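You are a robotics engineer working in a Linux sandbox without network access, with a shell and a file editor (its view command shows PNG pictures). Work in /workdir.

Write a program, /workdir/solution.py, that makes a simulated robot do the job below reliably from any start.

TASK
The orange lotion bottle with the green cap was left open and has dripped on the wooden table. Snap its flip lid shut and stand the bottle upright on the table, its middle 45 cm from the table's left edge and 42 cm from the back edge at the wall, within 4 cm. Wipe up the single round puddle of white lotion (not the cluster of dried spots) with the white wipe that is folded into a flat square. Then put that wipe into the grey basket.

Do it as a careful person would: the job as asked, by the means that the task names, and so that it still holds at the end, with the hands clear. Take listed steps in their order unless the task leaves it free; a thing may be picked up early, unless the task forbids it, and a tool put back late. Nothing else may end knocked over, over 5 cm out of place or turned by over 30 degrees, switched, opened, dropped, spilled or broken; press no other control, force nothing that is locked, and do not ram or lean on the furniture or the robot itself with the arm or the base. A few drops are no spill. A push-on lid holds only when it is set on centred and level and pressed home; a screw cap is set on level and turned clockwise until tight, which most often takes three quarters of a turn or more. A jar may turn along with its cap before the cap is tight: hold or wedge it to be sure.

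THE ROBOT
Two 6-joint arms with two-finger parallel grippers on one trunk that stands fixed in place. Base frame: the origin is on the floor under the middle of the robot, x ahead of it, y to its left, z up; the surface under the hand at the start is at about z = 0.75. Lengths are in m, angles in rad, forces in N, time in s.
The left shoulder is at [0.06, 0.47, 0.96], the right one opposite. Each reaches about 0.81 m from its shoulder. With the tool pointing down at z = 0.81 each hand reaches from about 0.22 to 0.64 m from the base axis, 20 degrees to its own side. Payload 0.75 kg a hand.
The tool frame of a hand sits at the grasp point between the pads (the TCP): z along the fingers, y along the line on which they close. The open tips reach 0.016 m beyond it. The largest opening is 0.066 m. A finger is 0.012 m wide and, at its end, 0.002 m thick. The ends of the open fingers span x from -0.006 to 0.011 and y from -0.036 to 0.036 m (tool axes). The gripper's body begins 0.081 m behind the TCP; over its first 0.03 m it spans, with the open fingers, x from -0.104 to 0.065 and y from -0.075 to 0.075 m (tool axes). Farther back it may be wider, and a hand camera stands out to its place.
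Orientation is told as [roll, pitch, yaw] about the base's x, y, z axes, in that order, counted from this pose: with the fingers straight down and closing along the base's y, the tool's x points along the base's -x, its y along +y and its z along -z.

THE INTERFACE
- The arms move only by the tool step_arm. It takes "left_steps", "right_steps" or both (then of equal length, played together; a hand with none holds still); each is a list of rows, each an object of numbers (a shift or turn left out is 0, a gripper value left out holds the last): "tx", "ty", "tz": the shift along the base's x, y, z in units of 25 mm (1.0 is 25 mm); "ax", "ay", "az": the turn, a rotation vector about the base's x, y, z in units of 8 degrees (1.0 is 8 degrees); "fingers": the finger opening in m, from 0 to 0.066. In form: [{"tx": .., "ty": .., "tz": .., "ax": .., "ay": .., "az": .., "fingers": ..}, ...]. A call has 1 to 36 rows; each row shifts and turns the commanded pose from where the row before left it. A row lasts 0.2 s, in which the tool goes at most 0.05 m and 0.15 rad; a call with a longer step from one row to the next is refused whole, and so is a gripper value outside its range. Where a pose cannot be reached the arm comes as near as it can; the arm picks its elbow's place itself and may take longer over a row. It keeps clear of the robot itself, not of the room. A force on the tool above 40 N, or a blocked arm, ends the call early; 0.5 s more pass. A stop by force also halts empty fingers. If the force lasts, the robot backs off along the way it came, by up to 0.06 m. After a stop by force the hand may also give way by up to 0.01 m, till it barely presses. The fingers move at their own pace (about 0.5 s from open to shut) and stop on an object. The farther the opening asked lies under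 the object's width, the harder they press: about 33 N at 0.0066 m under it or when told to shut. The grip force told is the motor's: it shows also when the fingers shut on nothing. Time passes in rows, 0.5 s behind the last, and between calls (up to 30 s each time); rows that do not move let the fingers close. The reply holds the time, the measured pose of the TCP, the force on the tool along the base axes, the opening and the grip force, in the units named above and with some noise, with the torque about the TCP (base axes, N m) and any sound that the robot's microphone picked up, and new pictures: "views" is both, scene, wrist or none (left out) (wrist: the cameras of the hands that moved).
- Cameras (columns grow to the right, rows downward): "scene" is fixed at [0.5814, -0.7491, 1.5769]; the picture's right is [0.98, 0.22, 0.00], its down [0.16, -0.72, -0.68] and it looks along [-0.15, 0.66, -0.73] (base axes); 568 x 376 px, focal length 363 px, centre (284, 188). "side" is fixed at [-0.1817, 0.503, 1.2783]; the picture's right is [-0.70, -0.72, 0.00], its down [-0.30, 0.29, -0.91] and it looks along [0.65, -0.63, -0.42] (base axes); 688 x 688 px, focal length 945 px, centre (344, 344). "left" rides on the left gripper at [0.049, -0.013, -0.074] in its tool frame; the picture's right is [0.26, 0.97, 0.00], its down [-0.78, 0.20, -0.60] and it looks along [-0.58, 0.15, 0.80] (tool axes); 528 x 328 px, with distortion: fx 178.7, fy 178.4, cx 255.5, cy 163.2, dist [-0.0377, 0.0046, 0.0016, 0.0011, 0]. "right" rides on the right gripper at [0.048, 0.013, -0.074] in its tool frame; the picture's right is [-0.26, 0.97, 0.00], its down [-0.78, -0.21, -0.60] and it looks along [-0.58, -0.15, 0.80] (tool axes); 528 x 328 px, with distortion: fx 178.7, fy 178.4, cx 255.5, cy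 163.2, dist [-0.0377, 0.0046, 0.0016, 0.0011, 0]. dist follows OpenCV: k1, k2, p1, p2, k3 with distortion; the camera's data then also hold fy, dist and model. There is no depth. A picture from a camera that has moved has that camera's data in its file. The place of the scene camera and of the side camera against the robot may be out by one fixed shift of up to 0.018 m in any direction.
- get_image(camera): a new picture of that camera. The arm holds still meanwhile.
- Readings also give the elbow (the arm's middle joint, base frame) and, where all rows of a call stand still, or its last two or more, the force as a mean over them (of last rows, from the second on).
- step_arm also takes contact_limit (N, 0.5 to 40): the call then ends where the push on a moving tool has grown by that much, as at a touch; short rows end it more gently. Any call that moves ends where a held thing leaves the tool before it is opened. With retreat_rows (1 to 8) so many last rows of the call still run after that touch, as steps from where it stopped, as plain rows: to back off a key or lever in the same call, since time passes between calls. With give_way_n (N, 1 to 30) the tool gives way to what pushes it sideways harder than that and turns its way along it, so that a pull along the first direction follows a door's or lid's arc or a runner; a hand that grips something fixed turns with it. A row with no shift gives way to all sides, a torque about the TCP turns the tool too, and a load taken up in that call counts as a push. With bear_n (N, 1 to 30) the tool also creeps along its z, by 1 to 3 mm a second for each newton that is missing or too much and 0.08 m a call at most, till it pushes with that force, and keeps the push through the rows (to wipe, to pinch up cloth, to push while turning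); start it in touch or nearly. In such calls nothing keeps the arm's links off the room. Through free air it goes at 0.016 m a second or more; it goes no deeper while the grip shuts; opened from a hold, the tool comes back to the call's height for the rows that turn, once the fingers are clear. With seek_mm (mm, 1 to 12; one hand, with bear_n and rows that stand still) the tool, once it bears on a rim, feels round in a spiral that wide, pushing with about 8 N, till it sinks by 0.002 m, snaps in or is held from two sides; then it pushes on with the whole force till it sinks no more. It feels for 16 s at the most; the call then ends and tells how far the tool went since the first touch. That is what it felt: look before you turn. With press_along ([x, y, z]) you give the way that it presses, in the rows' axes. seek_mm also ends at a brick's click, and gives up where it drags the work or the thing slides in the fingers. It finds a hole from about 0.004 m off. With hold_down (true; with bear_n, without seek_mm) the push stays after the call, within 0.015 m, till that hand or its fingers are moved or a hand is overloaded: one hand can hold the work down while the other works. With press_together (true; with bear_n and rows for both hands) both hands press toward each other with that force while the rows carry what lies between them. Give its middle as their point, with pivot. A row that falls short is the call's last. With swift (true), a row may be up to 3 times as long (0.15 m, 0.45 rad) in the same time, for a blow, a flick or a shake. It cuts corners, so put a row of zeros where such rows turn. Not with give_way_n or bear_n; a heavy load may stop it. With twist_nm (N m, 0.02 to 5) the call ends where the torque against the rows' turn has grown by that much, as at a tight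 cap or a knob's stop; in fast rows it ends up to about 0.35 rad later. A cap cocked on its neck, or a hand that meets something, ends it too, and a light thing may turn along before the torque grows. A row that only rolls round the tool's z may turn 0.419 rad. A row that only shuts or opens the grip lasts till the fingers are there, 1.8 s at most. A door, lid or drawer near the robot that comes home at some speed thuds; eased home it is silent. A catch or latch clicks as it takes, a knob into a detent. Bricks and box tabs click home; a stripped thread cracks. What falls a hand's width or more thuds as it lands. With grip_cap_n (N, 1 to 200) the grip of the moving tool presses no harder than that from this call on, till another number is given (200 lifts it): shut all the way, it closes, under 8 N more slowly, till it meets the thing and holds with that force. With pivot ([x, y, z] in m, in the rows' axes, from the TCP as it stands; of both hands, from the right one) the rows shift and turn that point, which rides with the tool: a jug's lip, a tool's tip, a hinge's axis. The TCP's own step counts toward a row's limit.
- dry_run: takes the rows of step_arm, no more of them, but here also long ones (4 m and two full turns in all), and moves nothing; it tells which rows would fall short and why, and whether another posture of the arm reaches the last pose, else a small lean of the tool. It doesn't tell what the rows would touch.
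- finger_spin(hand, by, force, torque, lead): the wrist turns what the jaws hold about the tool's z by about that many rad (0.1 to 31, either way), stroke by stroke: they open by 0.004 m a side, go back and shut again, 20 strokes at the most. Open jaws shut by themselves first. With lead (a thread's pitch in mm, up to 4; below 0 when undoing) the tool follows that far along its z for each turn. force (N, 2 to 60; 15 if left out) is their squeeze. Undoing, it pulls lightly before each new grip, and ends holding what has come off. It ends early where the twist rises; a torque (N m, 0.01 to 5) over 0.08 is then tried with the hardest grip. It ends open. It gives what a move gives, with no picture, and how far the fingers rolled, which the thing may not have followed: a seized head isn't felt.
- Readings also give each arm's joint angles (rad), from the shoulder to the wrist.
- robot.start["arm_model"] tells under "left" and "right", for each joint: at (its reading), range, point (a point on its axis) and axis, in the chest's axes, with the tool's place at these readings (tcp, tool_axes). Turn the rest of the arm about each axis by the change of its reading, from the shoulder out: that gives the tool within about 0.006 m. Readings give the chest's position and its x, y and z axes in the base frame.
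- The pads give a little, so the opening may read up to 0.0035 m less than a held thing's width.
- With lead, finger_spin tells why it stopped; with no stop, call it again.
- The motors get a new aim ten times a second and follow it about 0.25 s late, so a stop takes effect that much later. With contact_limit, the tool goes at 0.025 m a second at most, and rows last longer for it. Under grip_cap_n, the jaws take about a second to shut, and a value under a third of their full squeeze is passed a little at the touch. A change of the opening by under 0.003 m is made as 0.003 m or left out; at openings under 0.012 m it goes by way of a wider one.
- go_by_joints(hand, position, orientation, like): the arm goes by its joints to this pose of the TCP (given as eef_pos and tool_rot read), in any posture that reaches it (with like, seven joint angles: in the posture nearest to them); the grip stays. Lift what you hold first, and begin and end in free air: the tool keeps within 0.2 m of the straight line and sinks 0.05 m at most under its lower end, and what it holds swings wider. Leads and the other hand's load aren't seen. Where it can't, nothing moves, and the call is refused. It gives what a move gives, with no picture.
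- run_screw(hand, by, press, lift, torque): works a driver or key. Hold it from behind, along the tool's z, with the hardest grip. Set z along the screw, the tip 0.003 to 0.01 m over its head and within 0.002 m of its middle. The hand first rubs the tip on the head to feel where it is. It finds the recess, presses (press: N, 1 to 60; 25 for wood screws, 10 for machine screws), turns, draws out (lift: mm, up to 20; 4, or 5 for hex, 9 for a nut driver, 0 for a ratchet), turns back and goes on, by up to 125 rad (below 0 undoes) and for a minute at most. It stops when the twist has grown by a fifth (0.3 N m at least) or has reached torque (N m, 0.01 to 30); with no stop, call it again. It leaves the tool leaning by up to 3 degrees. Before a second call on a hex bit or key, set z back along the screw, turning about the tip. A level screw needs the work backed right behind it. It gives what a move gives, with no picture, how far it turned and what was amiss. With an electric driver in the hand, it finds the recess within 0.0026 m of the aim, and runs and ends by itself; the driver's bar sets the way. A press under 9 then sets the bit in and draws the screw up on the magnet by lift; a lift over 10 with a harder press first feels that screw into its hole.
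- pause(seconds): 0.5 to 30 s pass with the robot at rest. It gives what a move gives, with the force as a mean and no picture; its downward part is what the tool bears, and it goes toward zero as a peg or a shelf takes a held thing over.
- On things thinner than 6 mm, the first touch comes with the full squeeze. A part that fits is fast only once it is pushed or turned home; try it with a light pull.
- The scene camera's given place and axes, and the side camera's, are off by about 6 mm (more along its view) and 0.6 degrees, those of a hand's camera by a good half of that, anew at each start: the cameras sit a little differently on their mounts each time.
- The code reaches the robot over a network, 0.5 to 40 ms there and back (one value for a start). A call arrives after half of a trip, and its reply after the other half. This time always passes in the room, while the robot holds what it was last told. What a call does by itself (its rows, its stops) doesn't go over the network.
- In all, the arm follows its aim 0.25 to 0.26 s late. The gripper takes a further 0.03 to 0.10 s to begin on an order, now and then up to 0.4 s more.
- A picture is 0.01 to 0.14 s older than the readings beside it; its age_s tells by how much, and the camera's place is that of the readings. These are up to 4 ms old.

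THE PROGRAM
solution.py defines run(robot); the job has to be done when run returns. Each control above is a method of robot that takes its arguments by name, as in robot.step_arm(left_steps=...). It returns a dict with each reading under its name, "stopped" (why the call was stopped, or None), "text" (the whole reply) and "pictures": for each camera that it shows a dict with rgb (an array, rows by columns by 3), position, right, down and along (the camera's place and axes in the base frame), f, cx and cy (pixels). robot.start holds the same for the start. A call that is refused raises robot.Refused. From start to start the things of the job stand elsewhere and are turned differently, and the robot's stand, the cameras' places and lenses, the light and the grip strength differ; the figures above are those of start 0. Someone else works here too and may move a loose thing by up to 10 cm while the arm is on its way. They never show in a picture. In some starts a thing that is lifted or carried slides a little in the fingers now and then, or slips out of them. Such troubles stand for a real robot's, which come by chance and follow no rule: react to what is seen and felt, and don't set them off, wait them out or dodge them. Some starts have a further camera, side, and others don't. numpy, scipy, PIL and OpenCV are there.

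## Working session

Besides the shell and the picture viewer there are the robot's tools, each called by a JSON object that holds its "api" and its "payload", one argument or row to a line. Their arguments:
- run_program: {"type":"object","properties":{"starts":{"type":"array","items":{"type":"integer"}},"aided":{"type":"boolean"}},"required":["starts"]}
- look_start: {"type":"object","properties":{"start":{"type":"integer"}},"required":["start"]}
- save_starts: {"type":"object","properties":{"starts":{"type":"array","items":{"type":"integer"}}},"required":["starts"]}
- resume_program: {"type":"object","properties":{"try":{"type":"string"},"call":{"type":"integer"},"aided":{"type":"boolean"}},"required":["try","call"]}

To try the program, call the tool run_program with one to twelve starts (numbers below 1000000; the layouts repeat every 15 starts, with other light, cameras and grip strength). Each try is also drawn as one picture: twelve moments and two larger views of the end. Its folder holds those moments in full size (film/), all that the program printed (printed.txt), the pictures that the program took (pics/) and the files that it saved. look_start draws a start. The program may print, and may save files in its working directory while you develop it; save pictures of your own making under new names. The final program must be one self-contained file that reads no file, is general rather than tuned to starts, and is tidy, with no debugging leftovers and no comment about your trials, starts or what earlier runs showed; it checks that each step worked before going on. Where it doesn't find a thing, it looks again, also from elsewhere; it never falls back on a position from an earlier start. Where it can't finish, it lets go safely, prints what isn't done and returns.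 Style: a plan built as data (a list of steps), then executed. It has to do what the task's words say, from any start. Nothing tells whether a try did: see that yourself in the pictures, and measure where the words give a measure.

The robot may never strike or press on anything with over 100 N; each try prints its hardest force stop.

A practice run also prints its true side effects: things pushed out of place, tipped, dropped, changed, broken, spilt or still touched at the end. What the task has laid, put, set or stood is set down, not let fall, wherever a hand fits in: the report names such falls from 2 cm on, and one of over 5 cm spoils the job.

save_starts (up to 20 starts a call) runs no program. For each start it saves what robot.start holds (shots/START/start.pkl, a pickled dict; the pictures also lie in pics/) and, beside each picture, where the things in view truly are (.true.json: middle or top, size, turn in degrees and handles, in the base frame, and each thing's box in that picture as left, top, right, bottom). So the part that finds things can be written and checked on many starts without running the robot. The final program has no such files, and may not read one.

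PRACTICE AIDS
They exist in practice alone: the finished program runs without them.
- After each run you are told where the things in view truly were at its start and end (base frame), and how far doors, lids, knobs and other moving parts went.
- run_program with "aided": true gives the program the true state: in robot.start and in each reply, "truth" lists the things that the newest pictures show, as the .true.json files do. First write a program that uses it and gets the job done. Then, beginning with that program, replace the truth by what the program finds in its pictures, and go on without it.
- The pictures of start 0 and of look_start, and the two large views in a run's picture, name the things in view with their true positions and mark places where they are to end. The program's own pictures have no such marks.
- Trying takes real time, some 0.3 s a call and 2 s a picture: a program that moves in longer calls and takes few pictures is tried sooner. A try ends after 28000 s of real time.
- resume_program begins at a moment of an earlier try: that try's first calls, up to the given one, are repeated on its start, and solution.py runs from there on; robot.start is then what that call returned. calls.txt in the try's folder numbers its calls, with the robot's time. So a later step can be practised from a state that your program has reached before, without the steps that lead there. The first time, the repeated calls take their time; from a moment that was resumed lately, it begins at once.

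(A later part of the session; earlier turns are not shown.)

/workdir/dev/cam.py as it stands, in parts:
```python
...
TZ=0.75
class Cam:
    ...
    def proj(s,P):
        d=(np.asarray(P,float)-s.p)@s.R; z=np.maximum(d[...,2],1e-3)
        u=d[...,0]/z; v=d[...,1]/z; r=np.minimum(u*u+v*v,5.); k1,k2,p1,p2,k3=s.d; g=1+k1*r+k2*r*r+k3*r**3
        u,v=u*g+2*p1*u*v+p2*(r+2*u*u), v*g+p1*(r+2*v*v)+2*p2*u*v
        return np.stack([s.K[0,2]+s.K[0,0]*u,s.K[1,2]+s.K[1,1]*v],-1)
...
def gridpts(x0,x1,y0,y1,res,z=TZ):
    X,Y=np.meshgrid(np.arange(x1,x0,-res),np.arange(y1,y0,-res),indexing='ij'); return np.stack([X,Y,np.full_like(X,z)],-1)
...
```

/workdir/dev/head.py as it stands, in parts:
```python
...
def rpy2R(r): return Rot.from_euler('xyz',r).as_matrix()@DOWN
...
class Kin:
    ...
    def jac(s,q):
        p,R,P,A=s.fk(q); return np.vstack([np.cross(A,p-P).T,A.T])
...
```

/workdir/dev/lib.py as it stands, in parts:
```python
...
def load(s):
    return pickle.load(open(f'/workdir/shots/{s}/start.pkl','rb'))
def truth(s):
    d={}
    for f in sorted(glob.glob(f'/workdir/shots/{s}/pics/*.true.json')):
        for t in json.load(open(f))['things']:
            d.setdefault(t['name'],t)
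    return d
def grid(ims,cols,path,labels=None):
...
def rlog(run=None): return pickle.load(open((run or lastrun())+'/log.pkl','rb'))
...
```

View /workdir/view/a.png

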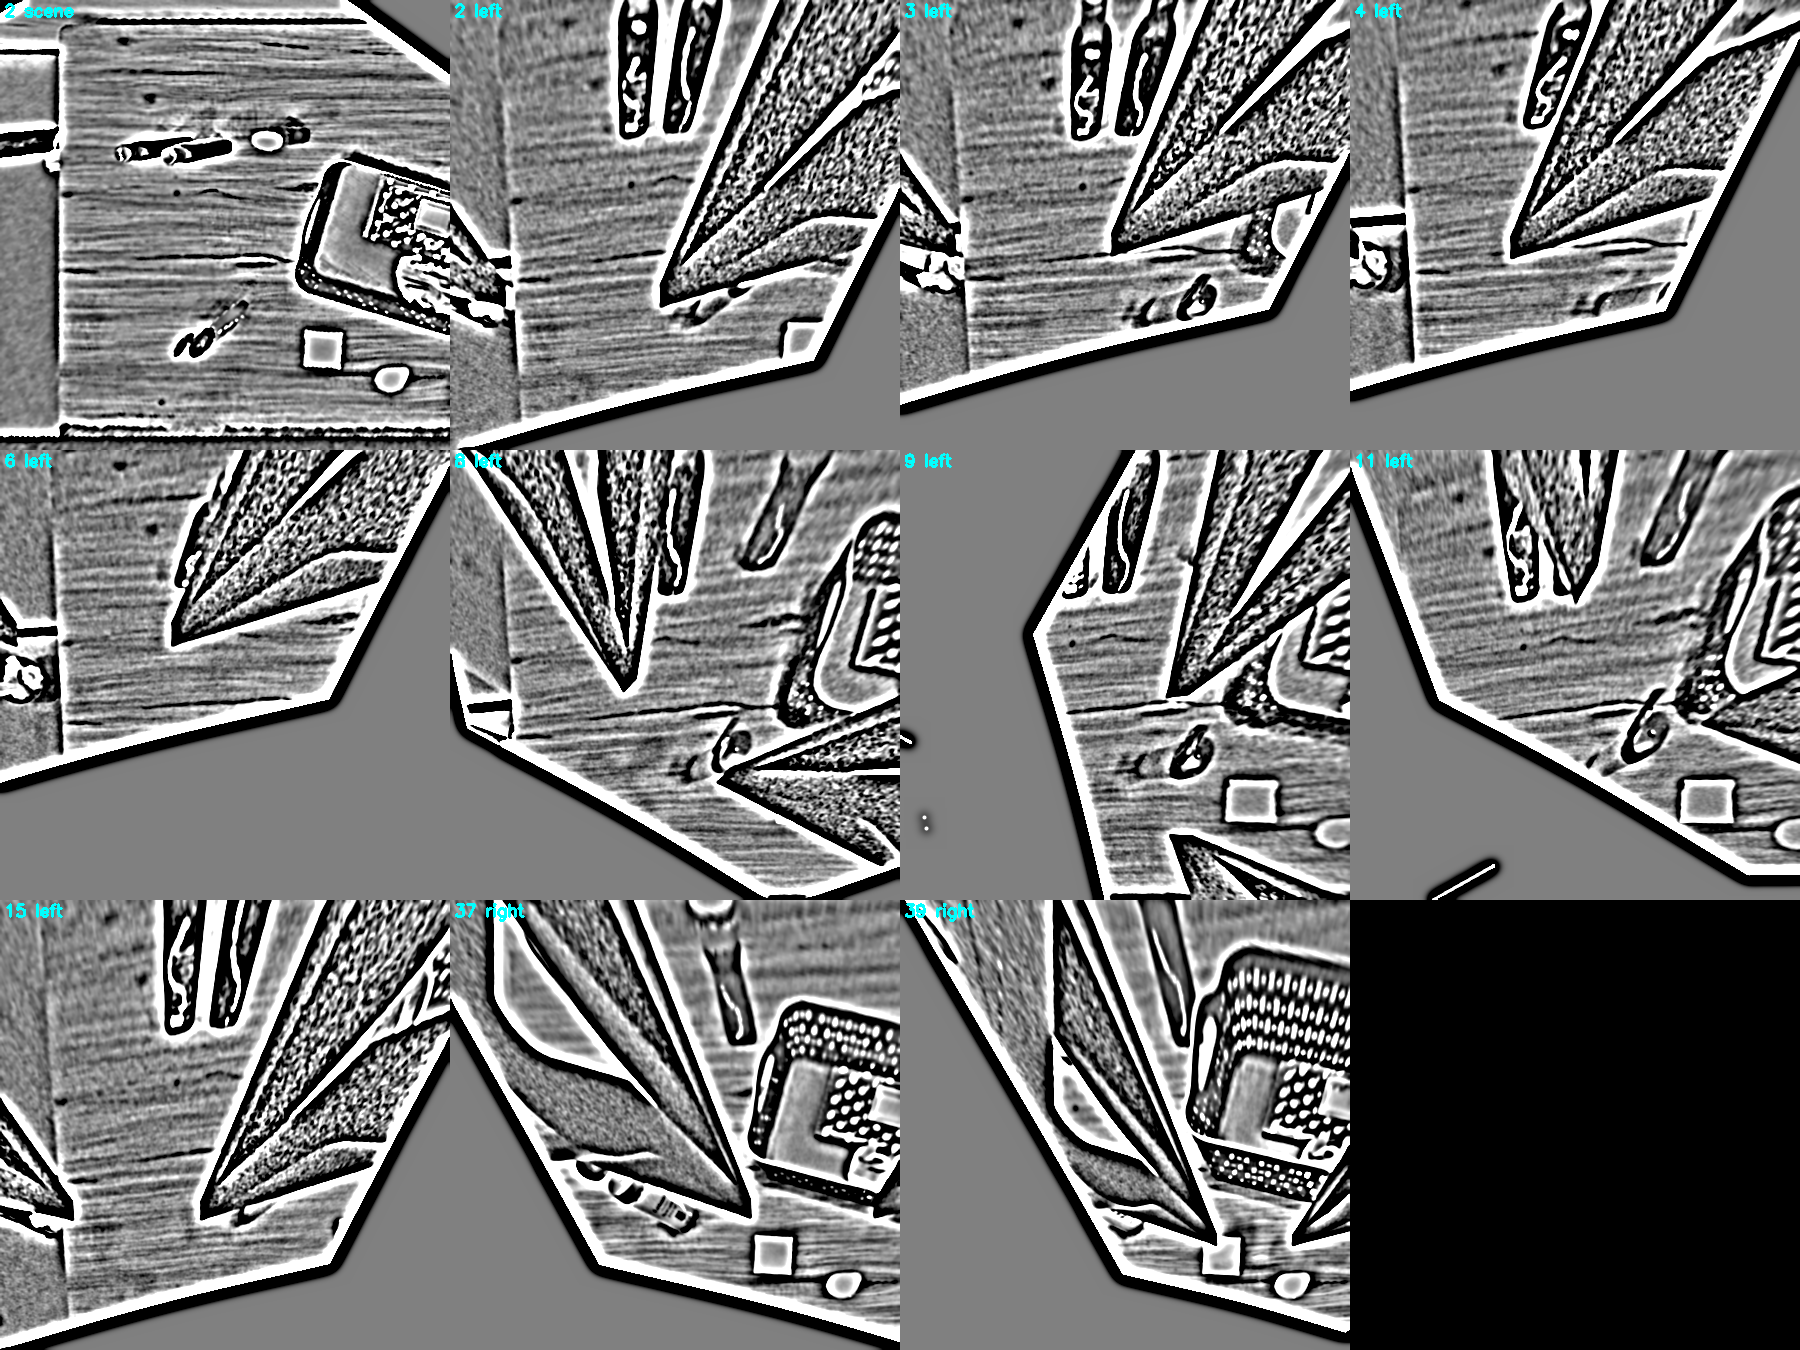

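```bash
cd /workdir/dev; cat > c3.py <<'E'
from lib import *
from cam import *
import matplotlib
E
python c3.py; cat > c3.py <<'E'
from lib import *
from cam import *
# chroma statistics of wood / bottle / cap per camera
def chroma(rgb):
    f=np.log(cv2.GaussianBlur(rgb.astype(np.float32),(0,0),0.7)+8); return f[...,0]-f[...,1],f[...,1]-f[...,2],f[...,1]
for s in range(0,20):
    st=load(s); T=truth(s); out=[]
    for n in('scene','left','right'):
        C=Cam(st['pictures'][n]); a,b,g=chroma(C.rgb)
        m=(a>0.2)&(b>0.6)
        o=f"{n} wood a {np.percentile(a[m],[5,50,95]).round(2)} b {np.percentile(b[m],[5,50,95]).round(2)}"
        if n=='scene':
            for nm in('hand lotion bottle','hand lotion cap','folded wet wipe'):
                tt=[t for t in json.load(open(f'../shots/{s}/pics/000_{n}.true.json'))['things'] if t['name']==nm]
                if tt:
                    x0,y0,x1,y1=tt[0]['box']; sl=np.s_[(3*y0+y1)//4:(y0+3*y1)//4+1,(3*x0+x1)//4:(x0+3*x1)//4+1]
                    o+=f" {nm[-4:]} {np.median(a[sl]):.2f} {np.median(b[sl]):.2f} {np.exp(np.median(g[sl]))-8:.0f}"
        out.append(o)
    print(s,' | '.join(out))
E
python c3.py
```

```text
0 scene wood a [0.36 0.4  0.42] b [0.72 0.96 1.14] ttle 0.68 0.68 59  cap 0.02 0.39 45 wipe 0.02 0.14 162 | left wood a [0.37 0.41 0.43] b [0.67 0.93 1.17] | right wood a [0.38 0.42 0.45] b [0.75 0.99 1.19]
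1 scene wood a [0.34 0.38 0.41] b [0.72 0.93 1.16] ttle 0.70 0.80 53  cap -0.17 0.20 77 wipe 0.01 0.12 166 | left wood a [0.35 0.39 0.42] b [0.67 0.93 1.15] | right wood a [0.32 0.35 0.38] b [0.7  0.93 1.13]
2 scene wood a [0.35 0.4  0.42] b [0.71 0.99 1.19] ttle 0.71 0.81 45  cap -0.21 0.24 74 wipe 0.02 0.16 143 | left wood a [0.36 0.41 0.44] b [0.66 0.94 1.19] | right wood a [0.37 0.41 0.43] b [0.77 1.01 1.2 ]
3 scene wood a [0.32 0.35 0.38] b [0.72 0.91 1.13] ttle 0.60 0.59 61  cap -0.21 0.19 90 wipe -0.01 0.12 171 | left wood a [0.37 0.41 0.44] b [0.67 0.95 1.17] | right wood a [0.33 0.36 0.39] b [0.69 0.94 1.14]
4 scene wood a [0.38 0.43 0.47] b [0.69 0.98 1.2 ] ttle 0.72 0.83 46  cap -0.16 0.26 64 wipe 0.05 0.16 156 | left wood a [0.36 0.4  0.42] b [0.66 0.91 1.17] | right wood a [0.39 0.42 0.44] b [0.76 0.99 1.2 ]
5 scene wood a [0.31 0.34 0.37] b [0.69 0.9  1.09] ttle 0.62 0.71 69  cap -0.17 0.14 106 wipe -0.03 0.10 156 | left wood a [0.34 0.37 0.4 ] b [0.64 0.91 1.14] | right wood a [0.36 0.39 0.42] b [0.76 0.95 1.14]
6 scene wood a [0.44 0.47 0.5 ] b [0.82 1.06 1.26] ttle 0.77 0.85 54  cap -0.03 0.38 54 wipe 0.08 0.19 154 | left wood a [0.32 0.36 0.39] b [0.67 0.93 1.14] | right wood a [0.36 0.4  0.42] b [0.71 0.97 1.16]
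7 scene wood a [0.39 0.42 0.45] b [0.73 0.94 1.15] ttle 0.74 0.80 50  cap -0.15 0.29 55 wipe 0.04 0.14 176 | left wood a [0.36 0.4  0.43] b [0.66 0.88 1.15] | right wood a [0.39 0.42 0.46] b [0.75 1.01 1.22]
8 scene wood a [0.36 0.39 0.41] b [0.75 0.95 1.13] ttle 0.66 0.69 60  cap -0.17 0.21 87 wipe 0.01 0.12 193 | left wood a [0.33 0.36 0.38] b [0.74 0.91 1.07] | right wood a [0.35 0.38 0.4 ] b [0.72 0.94 1.13]
9 scene wood a [0.33 0.37 0.39] b [0.69 0.89 1.12] ttle 0.66 0.80 52  cap -0.18 0.22 72 wipe -0.00 0.14 167 | left wood a [0.33 0.37 0.4 ] b [0.66 0.89 1.16] | right wood a [0.34 0.37 0.39] b [0.73 0.96 1.15]
10 scene wood a [0.35 0.38 0.41] b [0.7  0.91 1.1 ] ttle 0.68 0.70 58  cap -0.15 0.18 67 wipe 0.01 0.10 163 | left wood a [0.32 0.36 0.38] b [0.65 0.87 1.1 ] | right wood a [0.35 0.38 0.4 ] b [0.69 0.93 1.11]
11 scene wood a [0.3  0.34 0.37] b [0.7  0.89 1.08] ttle 0.67 0.77 45  cap -0.21 0.16 69 wipe -0.04 0.07 158 | left wood a [0.29 0.32 0.35] b [0.63 0.84 1.06] | right wood a [0.31 0.34 0.36] b [0.68 0.9  1.09]
12 scene wood a [0.35 0.39 0.42] b [0.69 0.91 1.13] ttle 0.69 0.74 51  cap -0.15 0.22 76 wipe 0.02 0.12 194 | left wood a [0.28 0.36 0.38] b [0.66 0.95 1.11] | right wood a [0.32 0.36 0.39] b [0.71 0.94 1.15]
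13 scene wood a [0.34 0.37 0.4 ] b [0.8  0.99 1.2 ] ttle 0.71 0.87 50  cap -0.06 0.43 46 wipe -0.01 0.16 137 | left wood a [0.35 0.38 0.41] b [0.69 0.96 1.18] | right wood a [0.39 0.43 0.46] b [0.76 1.01 1.2 ]
14 scene wood a [0.34 0.39 0.42] b [0.68 0.94 1.16] ttle 0.68 0.76 59  cap -0.20 0.23 84 wipe 0.01 0.14 191 | left wood a [0.36 0.4  0.43] b [0.67 0.94 1.18] | right wood a [0.31 0.35 0.38] b [0.73 0.94 1.15]
15 scene wood a [0.34 0.38 0.41] b [0.78 0.99 1.19] ttle 0.68 0.78 55  cap -0.20 0.19 78 wipe -0.01 0.11 177 | left wood a [0.34 0.38 0.41] b [0.66 0.93 1.18] | right wood a [0.38 0.41 0.45] b [0.74 0.98 1.18]
16 scene wood a [0.38 0.41 0.44] b [0.82 1.05 1.26] ttle 0.75 0.89 50  cap -0.22 0.26 78 wipe 0.03 0.16 160 | left wood a [0.35 0.39 0.42] b [0.71 0.99 1.21] | right wood a [0.35 0.39 0.42] b [0.73 0.98 1.19]
17 scene wood a [0.37 0.4  0.42] b [0.76 0.96 1.15] ttle 0.73 0.82 47  cap -0.15 0.20 78 wipe 0.01 0.10 159 | left wood a [0.33 0.36 0.39] b [0.65 0.88 1.09] | right wood a [0.35 0.39 0.41] b [0.69 0.93 1.11]
18 scene wood a [0.33 0.36 0.39] b [0.81 1.02 1.21] ttle 0.70 0.88 52  cap -0.22 0.21 74 wipe -0.02 0.12 164 | left wood a [0.36 0.39 0.43] b [0.68 0.98 1.24] | right wood a [0.41 0.44 0.48] b [0.76 1.01 1.2 ]
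19 scene wood a [0.39 0.44 0.47] b [0.69 0.97 1.18] ttle 0.72 0.79 52  cap -0.17 0.24 72 wipe 0.06 0.14 201 | left wood a [0.38 0.42 0.46] b [0.69 0.92 1.18] | right wood a [0.4  0.44 0.47] b [0.75 0.97 1.17]Traceback (most recent call last):
  File "/workdir/dev/c3.py", line 3, in <module>
    import matplotlib
ModuleNotFoundError: No module named 'matplotlib'
```

```bash
cd /workdir/dev; cat > reg.py <<'E'
from cam import *
from scipy.optimize import least_squares
RES=0.002; X0,X1,Y0,Y1=0.15,1.10,-0.85,0.70
GR=gridpts(X0,X1,Y0,Y1,RES)
def colour(C):
    f=np.log(cv2.GaussianBlur(C.rgb.astype(np.float32),(0,0),0.7)+8); a,b=f[...,0]-f[...,1],f[...,1]-f[...,2]
    m=(a>0.2)&(a<0.58)&(b>0.6); a0=np.median(a[m]) if m.sum()>300 else 0.39
    C.a=a-a0+0.39; C.b=b; C.g=f[...,1]
    w=((np.abs(C.a-0.39)<0.09)&(b>0.5)).astype(np.uint8)
    w=cv2.morphologyEx(w,cv2.MORPH_OPEN,np.ones((3,3))); 
    C.wood=cv2.morphologyEx(w,cv2.MORPH_CLOSE,np.ones((3,3)))
    C.lum=np.log(C.rgb[...,:2].astype(np.float32).sum(-1)+16)
def grain(C,s1=0.8,s2=4):
    m=cv2.erode(C.wood,np.ones((5,5)),borderValue=0).astype(np.float32)
    uv=C.proj(GR).astype(np.float32)
    d=GR-C.p; front=(d@C.R[:,2])>0.45*np.linalg.norm(d,axis=-1)
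    px=np.linalg.norm(d,axis=-1)**2/(C.p[2]-TZ)/C.K[0,0]
    m=(cv2.remap(m,uv[...,0],uv[...,1],cv2.INTER_LINEAR)>0.99)&front&(px<0.009); m=m.astype(np.float32)
    o=cv2.remap(C.lum,uv[...,0],uv[...,1],cv2.INTER_LINEAR)*m
    bl=lambda s: cv2.GaussianBlur(o,(0,0),s)/np.maximum(cv2.GaussianBlur(m,(0,0),s),1e-3)
    t=(bl(s1)-bl(s2))*m
    sd=1.48*np.median(np.abs(t[m>0])) if m.any() else 1
    return (np.tanh(t/(3*sd))*3).astype(np.float32),m
def topx(P): return np.stack([(Y1-P[...,1])/RES,(X1-P[...,0])/RES],-1)
def land(loc,R,p):
    d=loc@R.T; return p+d*((TZ-p[2])/np.minimum(d[:,2],-1e-3))[:,None]
def posed(C,x,piv):
    Q=cv2.Rodrigues(np.asarray(x[:3],float))[0]; return Q@C.R0, piv+Q@(C.p0-piv)+x[3:]
def search(C,ref,piv,x0,span,rng,n=30000,P=24,S=40):
    C.R,C.p=posed(C,x0,piv)
    t,m=grain(C); cs=[];maps=[]
    refp=cv2.copyMakeBorder(ref,S,S,S,S,cv2.BORDER_CONSTANT,value=0)
    for i in range(0,t.shape[0]-P,P):
        for j in range(0,t.shape[1]-P,P):
            if m[i:i+P,j:j+P].mean()>0.5:
                r=cv2.matchTemplate(refp[i:i+P+2*S,j:j+P+2*S],t[i:i+P,j:j+P],cv2.TM_CCORR)/P/P
                r[[0,-1]]=0; r[:,[0,-1]]=0
                cs.append(GR[i+P//2,j+P//2]); maps.append(r)
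    cs=np.array(cs); maps=np.array(maps); loc=(cs-C.p)@C.R; k=np.arange(len(cs))
    soft=np.array([cv2.GaussianBlur(cv2.dilate(r,np.ones((3,3))),(0,0),0.8) for r in maps])
    def score(xs,M):
        Q=Rot.from_rotvec(xs[:,:3]).as_matrix().astype(np.float32)
        d=np.einsum('nij,kj->nki',Q,(loc@C.R0.T).astype(np.float32)); p=(piv+Q@(C.p0-piv)+xs[:,3:]).astype(np.float32)
        s=(TZ-p[:,2:3])/np.minimum(d[...,2],-1e-3)
        i=np.clip(np.rint((cs[:,0]-p[:,0:1]-d[...,0]*s)/RES)+S,0,2*S).astype(int); j=np.clip(np.rint((cs[:,1]-p[:,1:2]-d[...,1]*s)/RES)+S,0,2*S).astype(int)
        return M[k,i,j].sum(1)
    xs=x0+rng.uniform(-1,1,(n,6))*span; sc=score(xs,soft)
    step=np.r_[np.radians([1.0]*3),0.006,0.008,0.006]
    for keep,kids,f,M in[(400,30,1,soft),(200,40,0.6,soft),(100,60,0.4,soft),(50,80,0.25,maps),(20,100,0.15,maps)]:
        b=xs[np.argsort(-sc)[:keep]]
        dx=rng.normal(0,1,(keep,kids,6))*step*f; dx[:,0]=0
        h=C.p[2]-TZ; dx[...,3]+=dx[...,1]*h*0.9; dx[...,4]-=dx[...,0]*h*0.9
        xs=(b[:,None]+dx); s=score(xs.reshape(-1,6),M).reshape(keep,kids)
        xs=xs[np.arange(keep),s.argmax(1)]; sc=s.max(1)
    return xs[sc.argmax()],sc.max()/np.sqrt(len(cs)),len(cs)
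def refine(C,ref,refm,piv,x,prior=None,rounds=2):
    gy,gx=np.gradient(ref)
    for rd in range(rounds):
        C.R,C.p=posed(C,x,piv); t,m=grain(C)
        sel=(m*refm)[::2,::2]>0
        if sel.sum()<300: return x,0,0
        loc=(GR[::2,::2][sel]-C.p)@C.R; v=t[::2,::2][sel]
        for it in range(12):
            uv=topx(land(loc,*posed(C,x,piv))).astype(np.float32); pad=(-len(uv))%100
            U=np.r_[uv,np.zeros((pad,2),np.float32)].reshape(-1,100,2)
            g=lambda I: cv2.remap(I,U[...,0],U[...,1],cv2.INTER_LINEAR).ravel()[:len(uv)]
            r=g(ref); GX,GY=g(gx),g(gy)
            J=np.stack([((topx(land(loc,*posed(C,x+1e-4*e,piv)))-uv)/1e-4*np.c_[GX,GY]).sum(1) for e in np.eye(6)],1)
            k=(r@v)/(v@v); e=k*v-r
            H=J.T@J; b=J.T@e
            if prior is not None: H=H+np.diag(prior[1]**-2.)*4; b=b+4*(prior[0]-x)/prior[1]**2
            x=x+np.linalg.solve(H,b)*1.6
    C.R,C.p=posed(C,x,piv)
    return x,(r@v)/np.sqrt((r@r)*(v@v)),len(v)
E
cat > c4.py <<'E'
from lib import *
from reg import *
import sys,time
np.set_printoptions(precision=1,suppress=True,linewidth=200)
L=rlog('../runs/006_start%s'%sys.argv[1]); rng=np.random.default_rng(0)
S=Cam(L[2]['pictures']['scene']); colour(S); ref,refm=grain(S)
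prev={}
for i,r in enumerate(L):
    for n,c in r['pictures'].items():
        if n in('left','right') and i>0:
            t=time.time(); C=Cam(c); colour(C); piv=np.array(r[n+'_eef_pos'])
            x,sc,k=search(C,ref,piv,np.zeros(6),np.r_[np.radians([7]*3),0.03,0.03,0.025],rng)
            x,sc,k=search(C,ref,piv,x,np.r_[np.radians([2]*3),0.015,0.015,0.015],rng,n=10000)
            x,ncc,m=refine(C,ref,refm,piv,x)
            from scipy.spatial.transform import Rotation as Rot
            Rt=Rot.from_euler('xyz',r[n+'_tool_rot']).as_matrix()
            print(i,n,f'sc {sc:.2f} k {k} ncc {ncc:.2f} {m}','w',np.degrees(x[:3]),'tool',np.degrees(x[:3]@Rt),'t',x[3:]*1000,f'{time.time()-t:.1f}s')
E
python c4.py 9
```

```text
2 left sc 5.25 k 100 ncc 0.79 13168 w [ 4.2  1.4 -2.8] tool [ 4.2  1.4 -2.8] t [ 24.1  -0.  -17.3] 1.8s
3 left sc 5.39 k 85 ncc 0.80 11247 w [ 3.8  1.8 -2.5] tool [ 3.8  1.8 -2.6] t [ 20.6  -1.5 -17. ] 1.3s
4 left sc 5.47 k 73 ncc 0.81 9794 w [ 3.3  2.7 -2.7] tool [ 3.4  2.7 -2.6] t [ 18.3  -6.4 -16.8] 1.5s
5 left sc 4.43 k 79 ncc 0.76 10936 w [ 3.4  2.6 -2.8] tool [ 3.4  2.6 -2.7] t [ 21.6  -4.1 -16.6] 1.0s
6 left sc 5.30 k 74 ncc 0.83 9573 w [ 3.2  2.8 -2. ] tool [ 3.2  2.8 -2. ] t [ 15.5  -7.1 -15.9] 1.1s
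7 left sc 3.14 k 50 ncc 0.69 6375 w [ 4.   2.8 -1.8] tool [ 3.2  2.9 -3. ] t [ 17.4  -9.1 -16.9] 0.9s
8 left sc 5.71 k 105 ncc 0.76 13335 w [ 4.4  1.  -2.8] tool [ 2.5  3.9 -2.7] t [ 23.7  -4.2 -17.7] 1.5s
9 left sc 5.31 k 97 ncc 0.79 11045 w [ 4.2  0.9 -3.5] tool [-1.4  4.4 -3.1] t [ 17.6 -10.1 -19.4] 1.4s
10 left sc 6.06 k 85 ncc 0.80 11421 w [ 4.7  0.7 -2.4] tool [ 3.3 -2.8 -3.1] t [ 22.5   7.1 -13.2] 1.3s
11 left sc 5.67 k 107 ncc 0.77 12623 w [ 4.9  0.4 -3.5] tool [ 1.2  3.8 -4.5] t [ 24.  -10.7 -19.3] 1.4s
12 left sc 3.08 k 68 ncc 0.77 6811 w [ 5.3 -0.  -3.7] tool [ 0.1  3.8 -5.2] t [ 22.9 -13.6 -18.5] 1.1s
13 left sc 2.33 k 32 ncc 0.70 3953 w [ 5.3 -0.5 -3.5] tool [-0.4  3.5 -5.3] t [ 21.3 -16.7 -19.6] 0.5s
14 left sc 3.85 k 52 ncc 0.76 5412 w [ 1.7 -0.5 -5.5] tool [-3.9  1.9 -3.9] t [  9.9 -24.  -15.2] 0.9s
15 left sc 5.09 k 93 ncc 0.78 11996 w [ 4.   1.4 -3.4] tool [ 4.   1.4 -3.4] t [ 24.2   0.  -16. ] 1.4s
35 right sc 5.66 k 95 ncc 0.80 11402 w [ 1.5  0.4 -1. ] tool [ 1.5  0.4 -1. ] t [15.5 -2.9 -4. ] 1.4s
36 right sc 6.32 k 98 ncc 0.84 11337 w [ 1.6  0.1 -0.9] tool [ 1.6  0.1 -0.9] t [14.4 -3.9 -4.9] 1.5s
37 right sc 5.68 k 109 ncc 0.81 12628 w [ 1.6  0.6 -0.8] tool [ 1.6  0.6 -0.8] t [15.6 -5.7 -3.5] 1.4s
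38 right sc 5.73 k 98 ncc 0.82 11620 w [ 1.4  0.5 -1. ] tool [ 1.4 -0.6 -0.9] t [16.4 -3.2 -4.3] 1.3s
39 right sc 3.46 k 53 ncc 0.73 5597 w [ 1.4  0.4 -1.2] tool [ 1.4  0.4 -1.2] t [15.3 -4.9 -2.4] 0.9s
40 right sc 3.99 k 53 ncc 0.69 5515 w [ 1.  -0.5 -1.8] tool [-0.3 -1.2 -1.8] t [17.2  0.3 -4.2] 0.8s
41 right sc 6.12 k 82 ncc 0.74 10333 w [ 1.6  0.5 -1. ] tool [ 0.6 -1.2 -1.4] t [17.4 -4.7 -2.1] 1.1s
42 right sc 6.13 k 72 ncc 0.87 9664 w [ 1.2  0.5 -1.4] tool [-0.7 -1.3 -1.3] t [18.1 -6.2 -0.1] 1.1s
43 right sc 5.11 k 58 ncc 0.83 7751 w [ 1.6 -0.2 -0.9] tool [ 1.  -0.9 -1.2] t [15.6 -3.3 -3. ] 1.0s
```

```bash
cd /workdir/dev; cat > c5.py <<'E'
from lib import *
from reg import *
import sys,time
out=[]
s=sys.argv[1]
L=rlog('../runs/006_start%s'%s); rng=np.random.default_rng(0)
S=Cam(L[2]['pictures']['scene']); colour(S); ref,refm=grain(S)
for i,r in enumerate(L):
    for n,c in r['pictures'].items():
        if n in('left','right') and i>0:
            C=Cam(c); colour(C); piv=np.array(r[n+'_eef_pos'])
            try:
                x,sc,k=search(C,ref,piv,np.zeros(6),np.r_[np.radians([7]*3),0.03,0.03,0.025],rng)
                x,sc,k=search(C,ref,piv,x,np.r_[np.radians([2]*3),0.015,0.015,0.015],rng,n=10000)
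                x,ncc,m=refine(C,ref,refm,piv,x)
            except Exception as e: print(i,e); continue
            out.append(dict(i=i,h=n,x=x,ncc=ncc,m=m,q=r[n+'_joint angles'],piv=piv,R0=C.R0,p0=C.p0,R=C.R,p=C.p,rot=r[n+'_tool_rot']))
pickle.dump(out,open(f'reg{s}.pkl','wb'))
print(s,[(o['i'],round(o['ncc'],2)) for o in out])
E
export OMP_NUM_THREADS=1; (python c5.py 9; python c5.py 16) & (python c5.py 8; python c5.py 13); wait
cat > c6.py <<'E'
from lib import *
from scipy.optimize import least_squares
exec(open('head.py').read())
np.set_printoptions(precision=1,suppress=True,linewidth=200)
for s in(9,16,8,13):
    O=[o for o in pickle.load(open(f'reg{s}.pkl','rb')) if o['ncc']>0.55]; st=rlog(f'../runs/006_start{s}')[0]
    K={h:Kin(st,h) for h in('left','right')}
    sp=np.array(st['pictures']['scene']['position'])
    def model(z,o):
        b=6+(0 if o['h']=='left' else 12); k=K[o['h']]; q=np.array(o['q'])[k.k]
        J=k.jac(q); d=J@z[b:b+6]; Rt=rpy2R(o['rot'])
        w=d[3:]+Rt@z[b+6:b+9]; t=d[:3]+np.cross(d[3:],o['p0']-o['piv'])+Rt@z[b+9:b+12]
        return w+z[:3], t+z[3:6]+np.cross(z[:3],o['p0']-sp)
    def res(z,pr=True):
        r=[]
        for o in O:
            w,t=model(z,o); r.append(np.r_[np.degrees(w-o['x'][:3])/0.3,(t-(o['p']-o['p0']))/0.002])
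        if not pr: return np.array(r)*[.3,.3,.3,2,2,2]
        sg=np.r_[[0.008]*3,[0.012]*3,([0.05]*6+[0.005]*3+[0.003]*3)*2]
        return np.r_[np.concatenate(r),z/sg]
    o=least_squares(res,np.zeros(30),loss='soft_l1',x_scale=0.01); z=o.x
    print(s,'scene',np.degrees(z[:3]),z[3:6]*1000)
    for b in(6,18): print('  dq',np.degrees(z[b:b+6]),'cam',np.degrees(z[b+6:b+9]),z[b+9:b+12]*1000)
    r=res(z,False); print('  rms',np.sqrt((r**2).mean(0)),'max',np.abs(r).max(0))
    if s in(9,):
        for oo,rr in zip(O,r): print('    ',oo['i'],rr,np.degrees(np.array(oo['q'])[K['left'].k]))
E
python c6.py
```

```text
9 [(2, np.float32(0.79)), (3, np.float32(0.8)), (4, np.float32(0.81)), (5, np.float32(0.76)), (6, np.float32(0.83)), (7, np.float32(0.69)), (8, np.float32(0.76)), (9, np.float32(0.79)), (10, np.float32(0.8)), (11, np.float32(0.77)), (12, np.float32(0.77)), (13, np.float32(0.7)), (14, np.float32(0.76)), (15, np.float32(0.78)), (35, np.float32(0.8)), (36, np.float32(0.84)), (37, np.float32(0.81)), (38, np.float32(0.82)), (39, np.float32(0.73)), (40, np.float32(0.69)), (41, np.float32(0.74)), (42, np.float32(0.87)), (43, np.float32(0.83))]
8 [(2, np.float32(0.4)), (3, np.float32(0.85)), (4, np.float32(0.84)), (5, np.float32(0.82)), (6, np.float32(0.88)), (7, np.float32(0.45)), (8, np.float32(0.84)), (9, np.float32(0.75)), (10, np.float32(0.87)), (11, np.float32(0.83)), (12, np.float32(0.83)), (13, np.float32(0.85)), (14, np.float32(0.88)), (15, np.float32(0.79)), (35, np.float32(0.78)), (36, np.float32(0.79)), (37, np.float32(0.77)), (38, np.float32(0.78)), (39, np.float32(0.65)), (40, np.float32(0.62)), (41, np.float32(0.81)), (42, np.float32(0.43)), (43, np.float32(0.73))]
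16 [(2, np.float32(0.89)), (3, np.float32(0.92)), (4, np.float32(0.91)), (5, np.float32(0.92)), (6, np.float32(0.89)), (7, np.float32(0.33)), (8, np.float32(0.88)), (9, np.float32(0.89)), (10, np.float32(0.9)), (11, np.float32(0.9)), (12, np.float32(0.85)), (13, np.float32(0.87)), (14, np.float32(0.9)), (15, np.float32(0.84)), (35, np.float32(0.79)), (36, np.float32(0.84)), (37, np.float32(0.82)), (38, np.float32(0.75)), (39, np.float32(0.76)), (40, np.float32(0.76)), (41, np.float32(0.85)), (42, np.float32(0.86)), (43, np.float32(0.87))]
13 [(2, np.float32(0.86)), (3, np.float32(0.9)), (4, np.float32(0.91)), (5, np.float32(0.88)), (6, np.float32(0.94)), (7, np.float32(0.8)), (8, np.float32(0.84)), (9, np.float32(0.86)), (10, np.float32(0.86)), (11, np.float32(0.88)), (12, np.float32(0.88)), (13, np.float32(0.66)), (14, np.float32(0.88)), (15, np.float32(0.81)), (35, np.float32(0.77)), (36, np.float32(0.86)), (37, np.float32(0.8)), (38, np.float32(0.75)), (39, np.float32(0.73)), (40, np.float32(0.8)), (41, np.float32(0.82)), (42, np.float32(0.91)), (43, np.float32(0.86))]
9 scene [ 0.  -0.5 -0.4] [ 12.1 -18.5  -3.1]
  dq [ 0.1  0.4  0.1 -2.6  3.2 -2.1] cam [-0.   0.1  0. ] [-6.1  1.6  7. ]
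  dq [ 0.7  0.4 -0.8  1.6 -0.7  1. ] cam [0.3 0.4 0. ] [-1.  -0.3 -1.7]
  rms [0.1 0.1 0.1 1.8 1.9 0.9] max [0.2 0.6 0.2 4.  4.9 2.4]
     2 [ 0.  -0.   0.1 -1.  -0.3  0.6] [ 32.6  -7.  100.2  -0.1  87.4  32.5]
     3 [ 0.1  0.1 -0.   0.8 -0.4  0.3] [25.   8.1 81.3  0.1 90.2 24.9]
     4 [-0.   0.1 -0.   0.8  3.   0.6] [10.8  4.2 87.9  0.3 89.  10.8]
     5 [ 0.1  0.   0.  -1.9  1.7  0.2] [ 13.8 -14.1 107.    0.4  87.5  13.7]
     6 [ 0.1  0.  -0.1  3.5  2.4 -0.5] [ 10.4  29.6  49.3   0.4 101.   10.5]
     7 [-0.1 -0.  -0.1  4.   3.9 -0.3] [10.3 30.5 50.7 -2.7 79.7 10. ]
     8 [-0.1 -0.1 -0.2 -0.9 -0.3  0.5] [37.9 16.3 81.6  0.7 83.2 -6.6]
     9 [-0.  -0.1 -0.1 -0.1  0.9  1.3] [ 34.4  13.   86.9   9.2  77.  -57.2]
     10 [-0.  -0.   0.1  0.7 -3.  -1. ] [ 43.2  14.2  83.2 -10.5  82.6  89.2]
     11 [-0.1  0.  -0.  -1.1  0.3 -0.2] [ 36.3  -0.9 108.9   7.3  44.1 -12.8]
     12 [-0.2 -0.1  0.  -0.7 -1.4 -1.3] [ 40.3   8.9 105.9  10.9  21.2 -13.4]
     13 [-0.2  0.2 -0.2 -0.  -1.8  0.3] [ 39.   28.6  81.5  20.2  17.  -23. ]
     14 [ 0.1  0.2  0.1 -0.3  2.9  1.5] [  18.8    9.   110.2   58.3   59.6 -101.3]
     15 [ 0.1  0.   0.1 -1.3 -0.6 -0.9] [ 31.9  -6.9 112.9   0.3  73.4  31.8]
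     35 [ 0.1 -0.1  0.   0.4 -1.4 -0.2] [ 48.2  -0.1 100.8   0.4  79.2  48.1]
     36 [ 0.1 -0.   0.   2.6 -0.1  1. ] [38.5 14.3 82.   0.3 83.3 38.4]
     37 [-0.1 -0.   0.  -1.6  1.4 -1.1] [54.8 17.9 76.5  0.2 85.2 54.6]
     38 [-0.1 -0.2  0.2 -2.1 -0.7 -0.3] [54.6 18.3 76.1  1.  85.6  9.8]
     39 [ 0.   0.1 -0.1  0.9  0.9 -2.4] [54.7 24.2 91.8  0.4 62.9 54.4]
     40 [ 0.2  0.6  0.2  1.3 -4.9  0.5] [ 53.8  19.1 105.    3.9  42.9  -8.9]
     41 [-0.1  0.  -0.1 -1.9 -0.1  0.1] [53.7 13.1 92.   5.7 47.7 -9.4]
     42 [ 0.1  0.   0.2 -1.5 -0.2 -0.2] [ 47.9  32.5  65.1  37.   53.6 -57. ]
     43 [ 0.1 -0.1 -0.2  3.4 -1.   0.9] [26.8 15.  86.6  0.5 60.5  0.9]
16 scene [ 0.1 -0.4 -0. ] [-16.6 -21.3   1.8]
  dq [-1.   0.6 -0.3  2.8 -1.9  2.1] cam [ 0.  -0.1 -0. ] [-3.  -1.1  4.6]
  dq [ 1.2  1.3 -1.3 -3.1 -0.2  1.7] cam [ 0.4  0.1 -0. ] [-1.5  3.1  1.1]
  rms [0.2 0.2 0.1 1.2 1.4 1.2] max [0.4 0.6 0.3 2.3 3.8 3.8]
8 scene [ 0.2 -0.3 -0.9] [24.3 15.4 -5.4]
  dq [-0.8 -0.4 -0.4  1.5  2.1  4.3] cam [-0.1 -0.3 -0. ] [ 3.2  3.  -4.5]
  dq [ 0.9 -0.1 -0.8 -0.5 -0.6 -3.5] cam [ 0.1 -0.  -0. ] [ 1.5 -2.4  0.4]
  rms [0.4 1.  0.2 5.9 5.  3.2] max [ 1.8  3.7  0.6 25.7 19.4 10.1]
13 scene [ 0.2  0.1 -0.1] [16.4 -6.5 -0. ]
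  dq [-0.1 -0.4  0.4  0.2  0.8 -0.6] cam [-0.1 -0.1  0. ] [10.8 -4.1 -4.9]
  dq [ 0.1 -0.7  0.5  0.7 -0.3 -0.5] cam [ 0.  -0.2 -0. ] [ 2.3  0.4 -4. ]
  rms [ 0.7  0.7  1.2 12.1  5.6  7.9] max [ 3.   2.9  5.6 57.2 23.5 37.3]
```

```bash
cd /workdir/dev; cat > c7.py <<'E'
from lib import *
from cam import *
ims=[];lab=[]
for s in(9,16,8,13):
    L=rlog(f'../runs/006_start{s}')
    for h in('left','right'):
        I=np.array([r['pictures'][h]['rgb'] for r in L[1:] if h in r['pictures']])
        m=np.percentile(I.max(-1),75,axis=0).astype(np.uint8)
        c=L[0]['pictures'][h]; print(s,h,c['f'],c['cx'],c['cy'],L[0][h+'_gripper_width'])
        from scipy.spatial.transform import Rotation as Rot
        Rt=Rot.from_euler('xyz',L[0][h+'_tool_rot']).as_matrix()@np.diag([-1,1,-1.]); C=Cam(c)
        print('   mount',np.round((C.p-L[0][h+'_eef_pos'])@Rt,4),np.round(C.R[:,2]@Rt,3))
        big=cv2.cvtColor(cv2.resize(m[80:180,160:360],None,fx=4,fy=4,interpolation=cv2.INTER_NEAREST),cv2.COLOR_GRAY2RGB)
        for x in(-0.006,0.006,0.011):
            for y in(-0.036,-0.033,0.033,0.036):
                uv=C.proj(np.array(L[0][h+'_eef_pos'])+Rt@[x,y,0.016]); cv2.circle(big,(int((uv[0]-160+.5)*4),int((uv[1]-80+.5)*4)),3,(255,0,0) if x>0.01 else (0,255,0),-1)
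        ims.append(big); lab.append(f'{s} {h}')
grid(ims,2,'../view/a.png',lab)
E
python c7.py
```

```text
9 left 178.7 255.5 163.2 0.0659
   mount [ 0.0478 -0.014  -0.074 ] [-0.578  0.151  0.802]
9 right 178.7 255.5 163.2 0.0659
   mount [ 0.0501  0.0139 -0.0734] [-0.576 -0.153  0.803]
16 left 178.7 255.5 163.2 0.0659
   mount [ 0.0499 -0.0128 -0.0739] [-0.577  0.153  0.802]
16 right 178.7 255.5 163.2 0.0659
   mount [ 0.0469  0.0131 -0.0737] [-0.576 -0.153  0.803]
8 left 178.7 255.5 163.2 0.0659
   mount [ 0.0475 -0.0125 -0.0742] [-0.577  0.153  0.802]
8 right 178.7 255.5 163.2 0.0659
   mount [ 0.0498  0.0119 -0.0734] [-0.578 -0.151  0.802]
13 left 178.7 255.5 163.2 0.066
   mount [ 0.0476 -0.0141 -0.0728] [-0.577  0.154  0.802]
13 right 178.7 255.5 163.2 0.066
   mount [ 0.0496  0.0142 -0.0732] [-0.578 -0.153  0.802]
```

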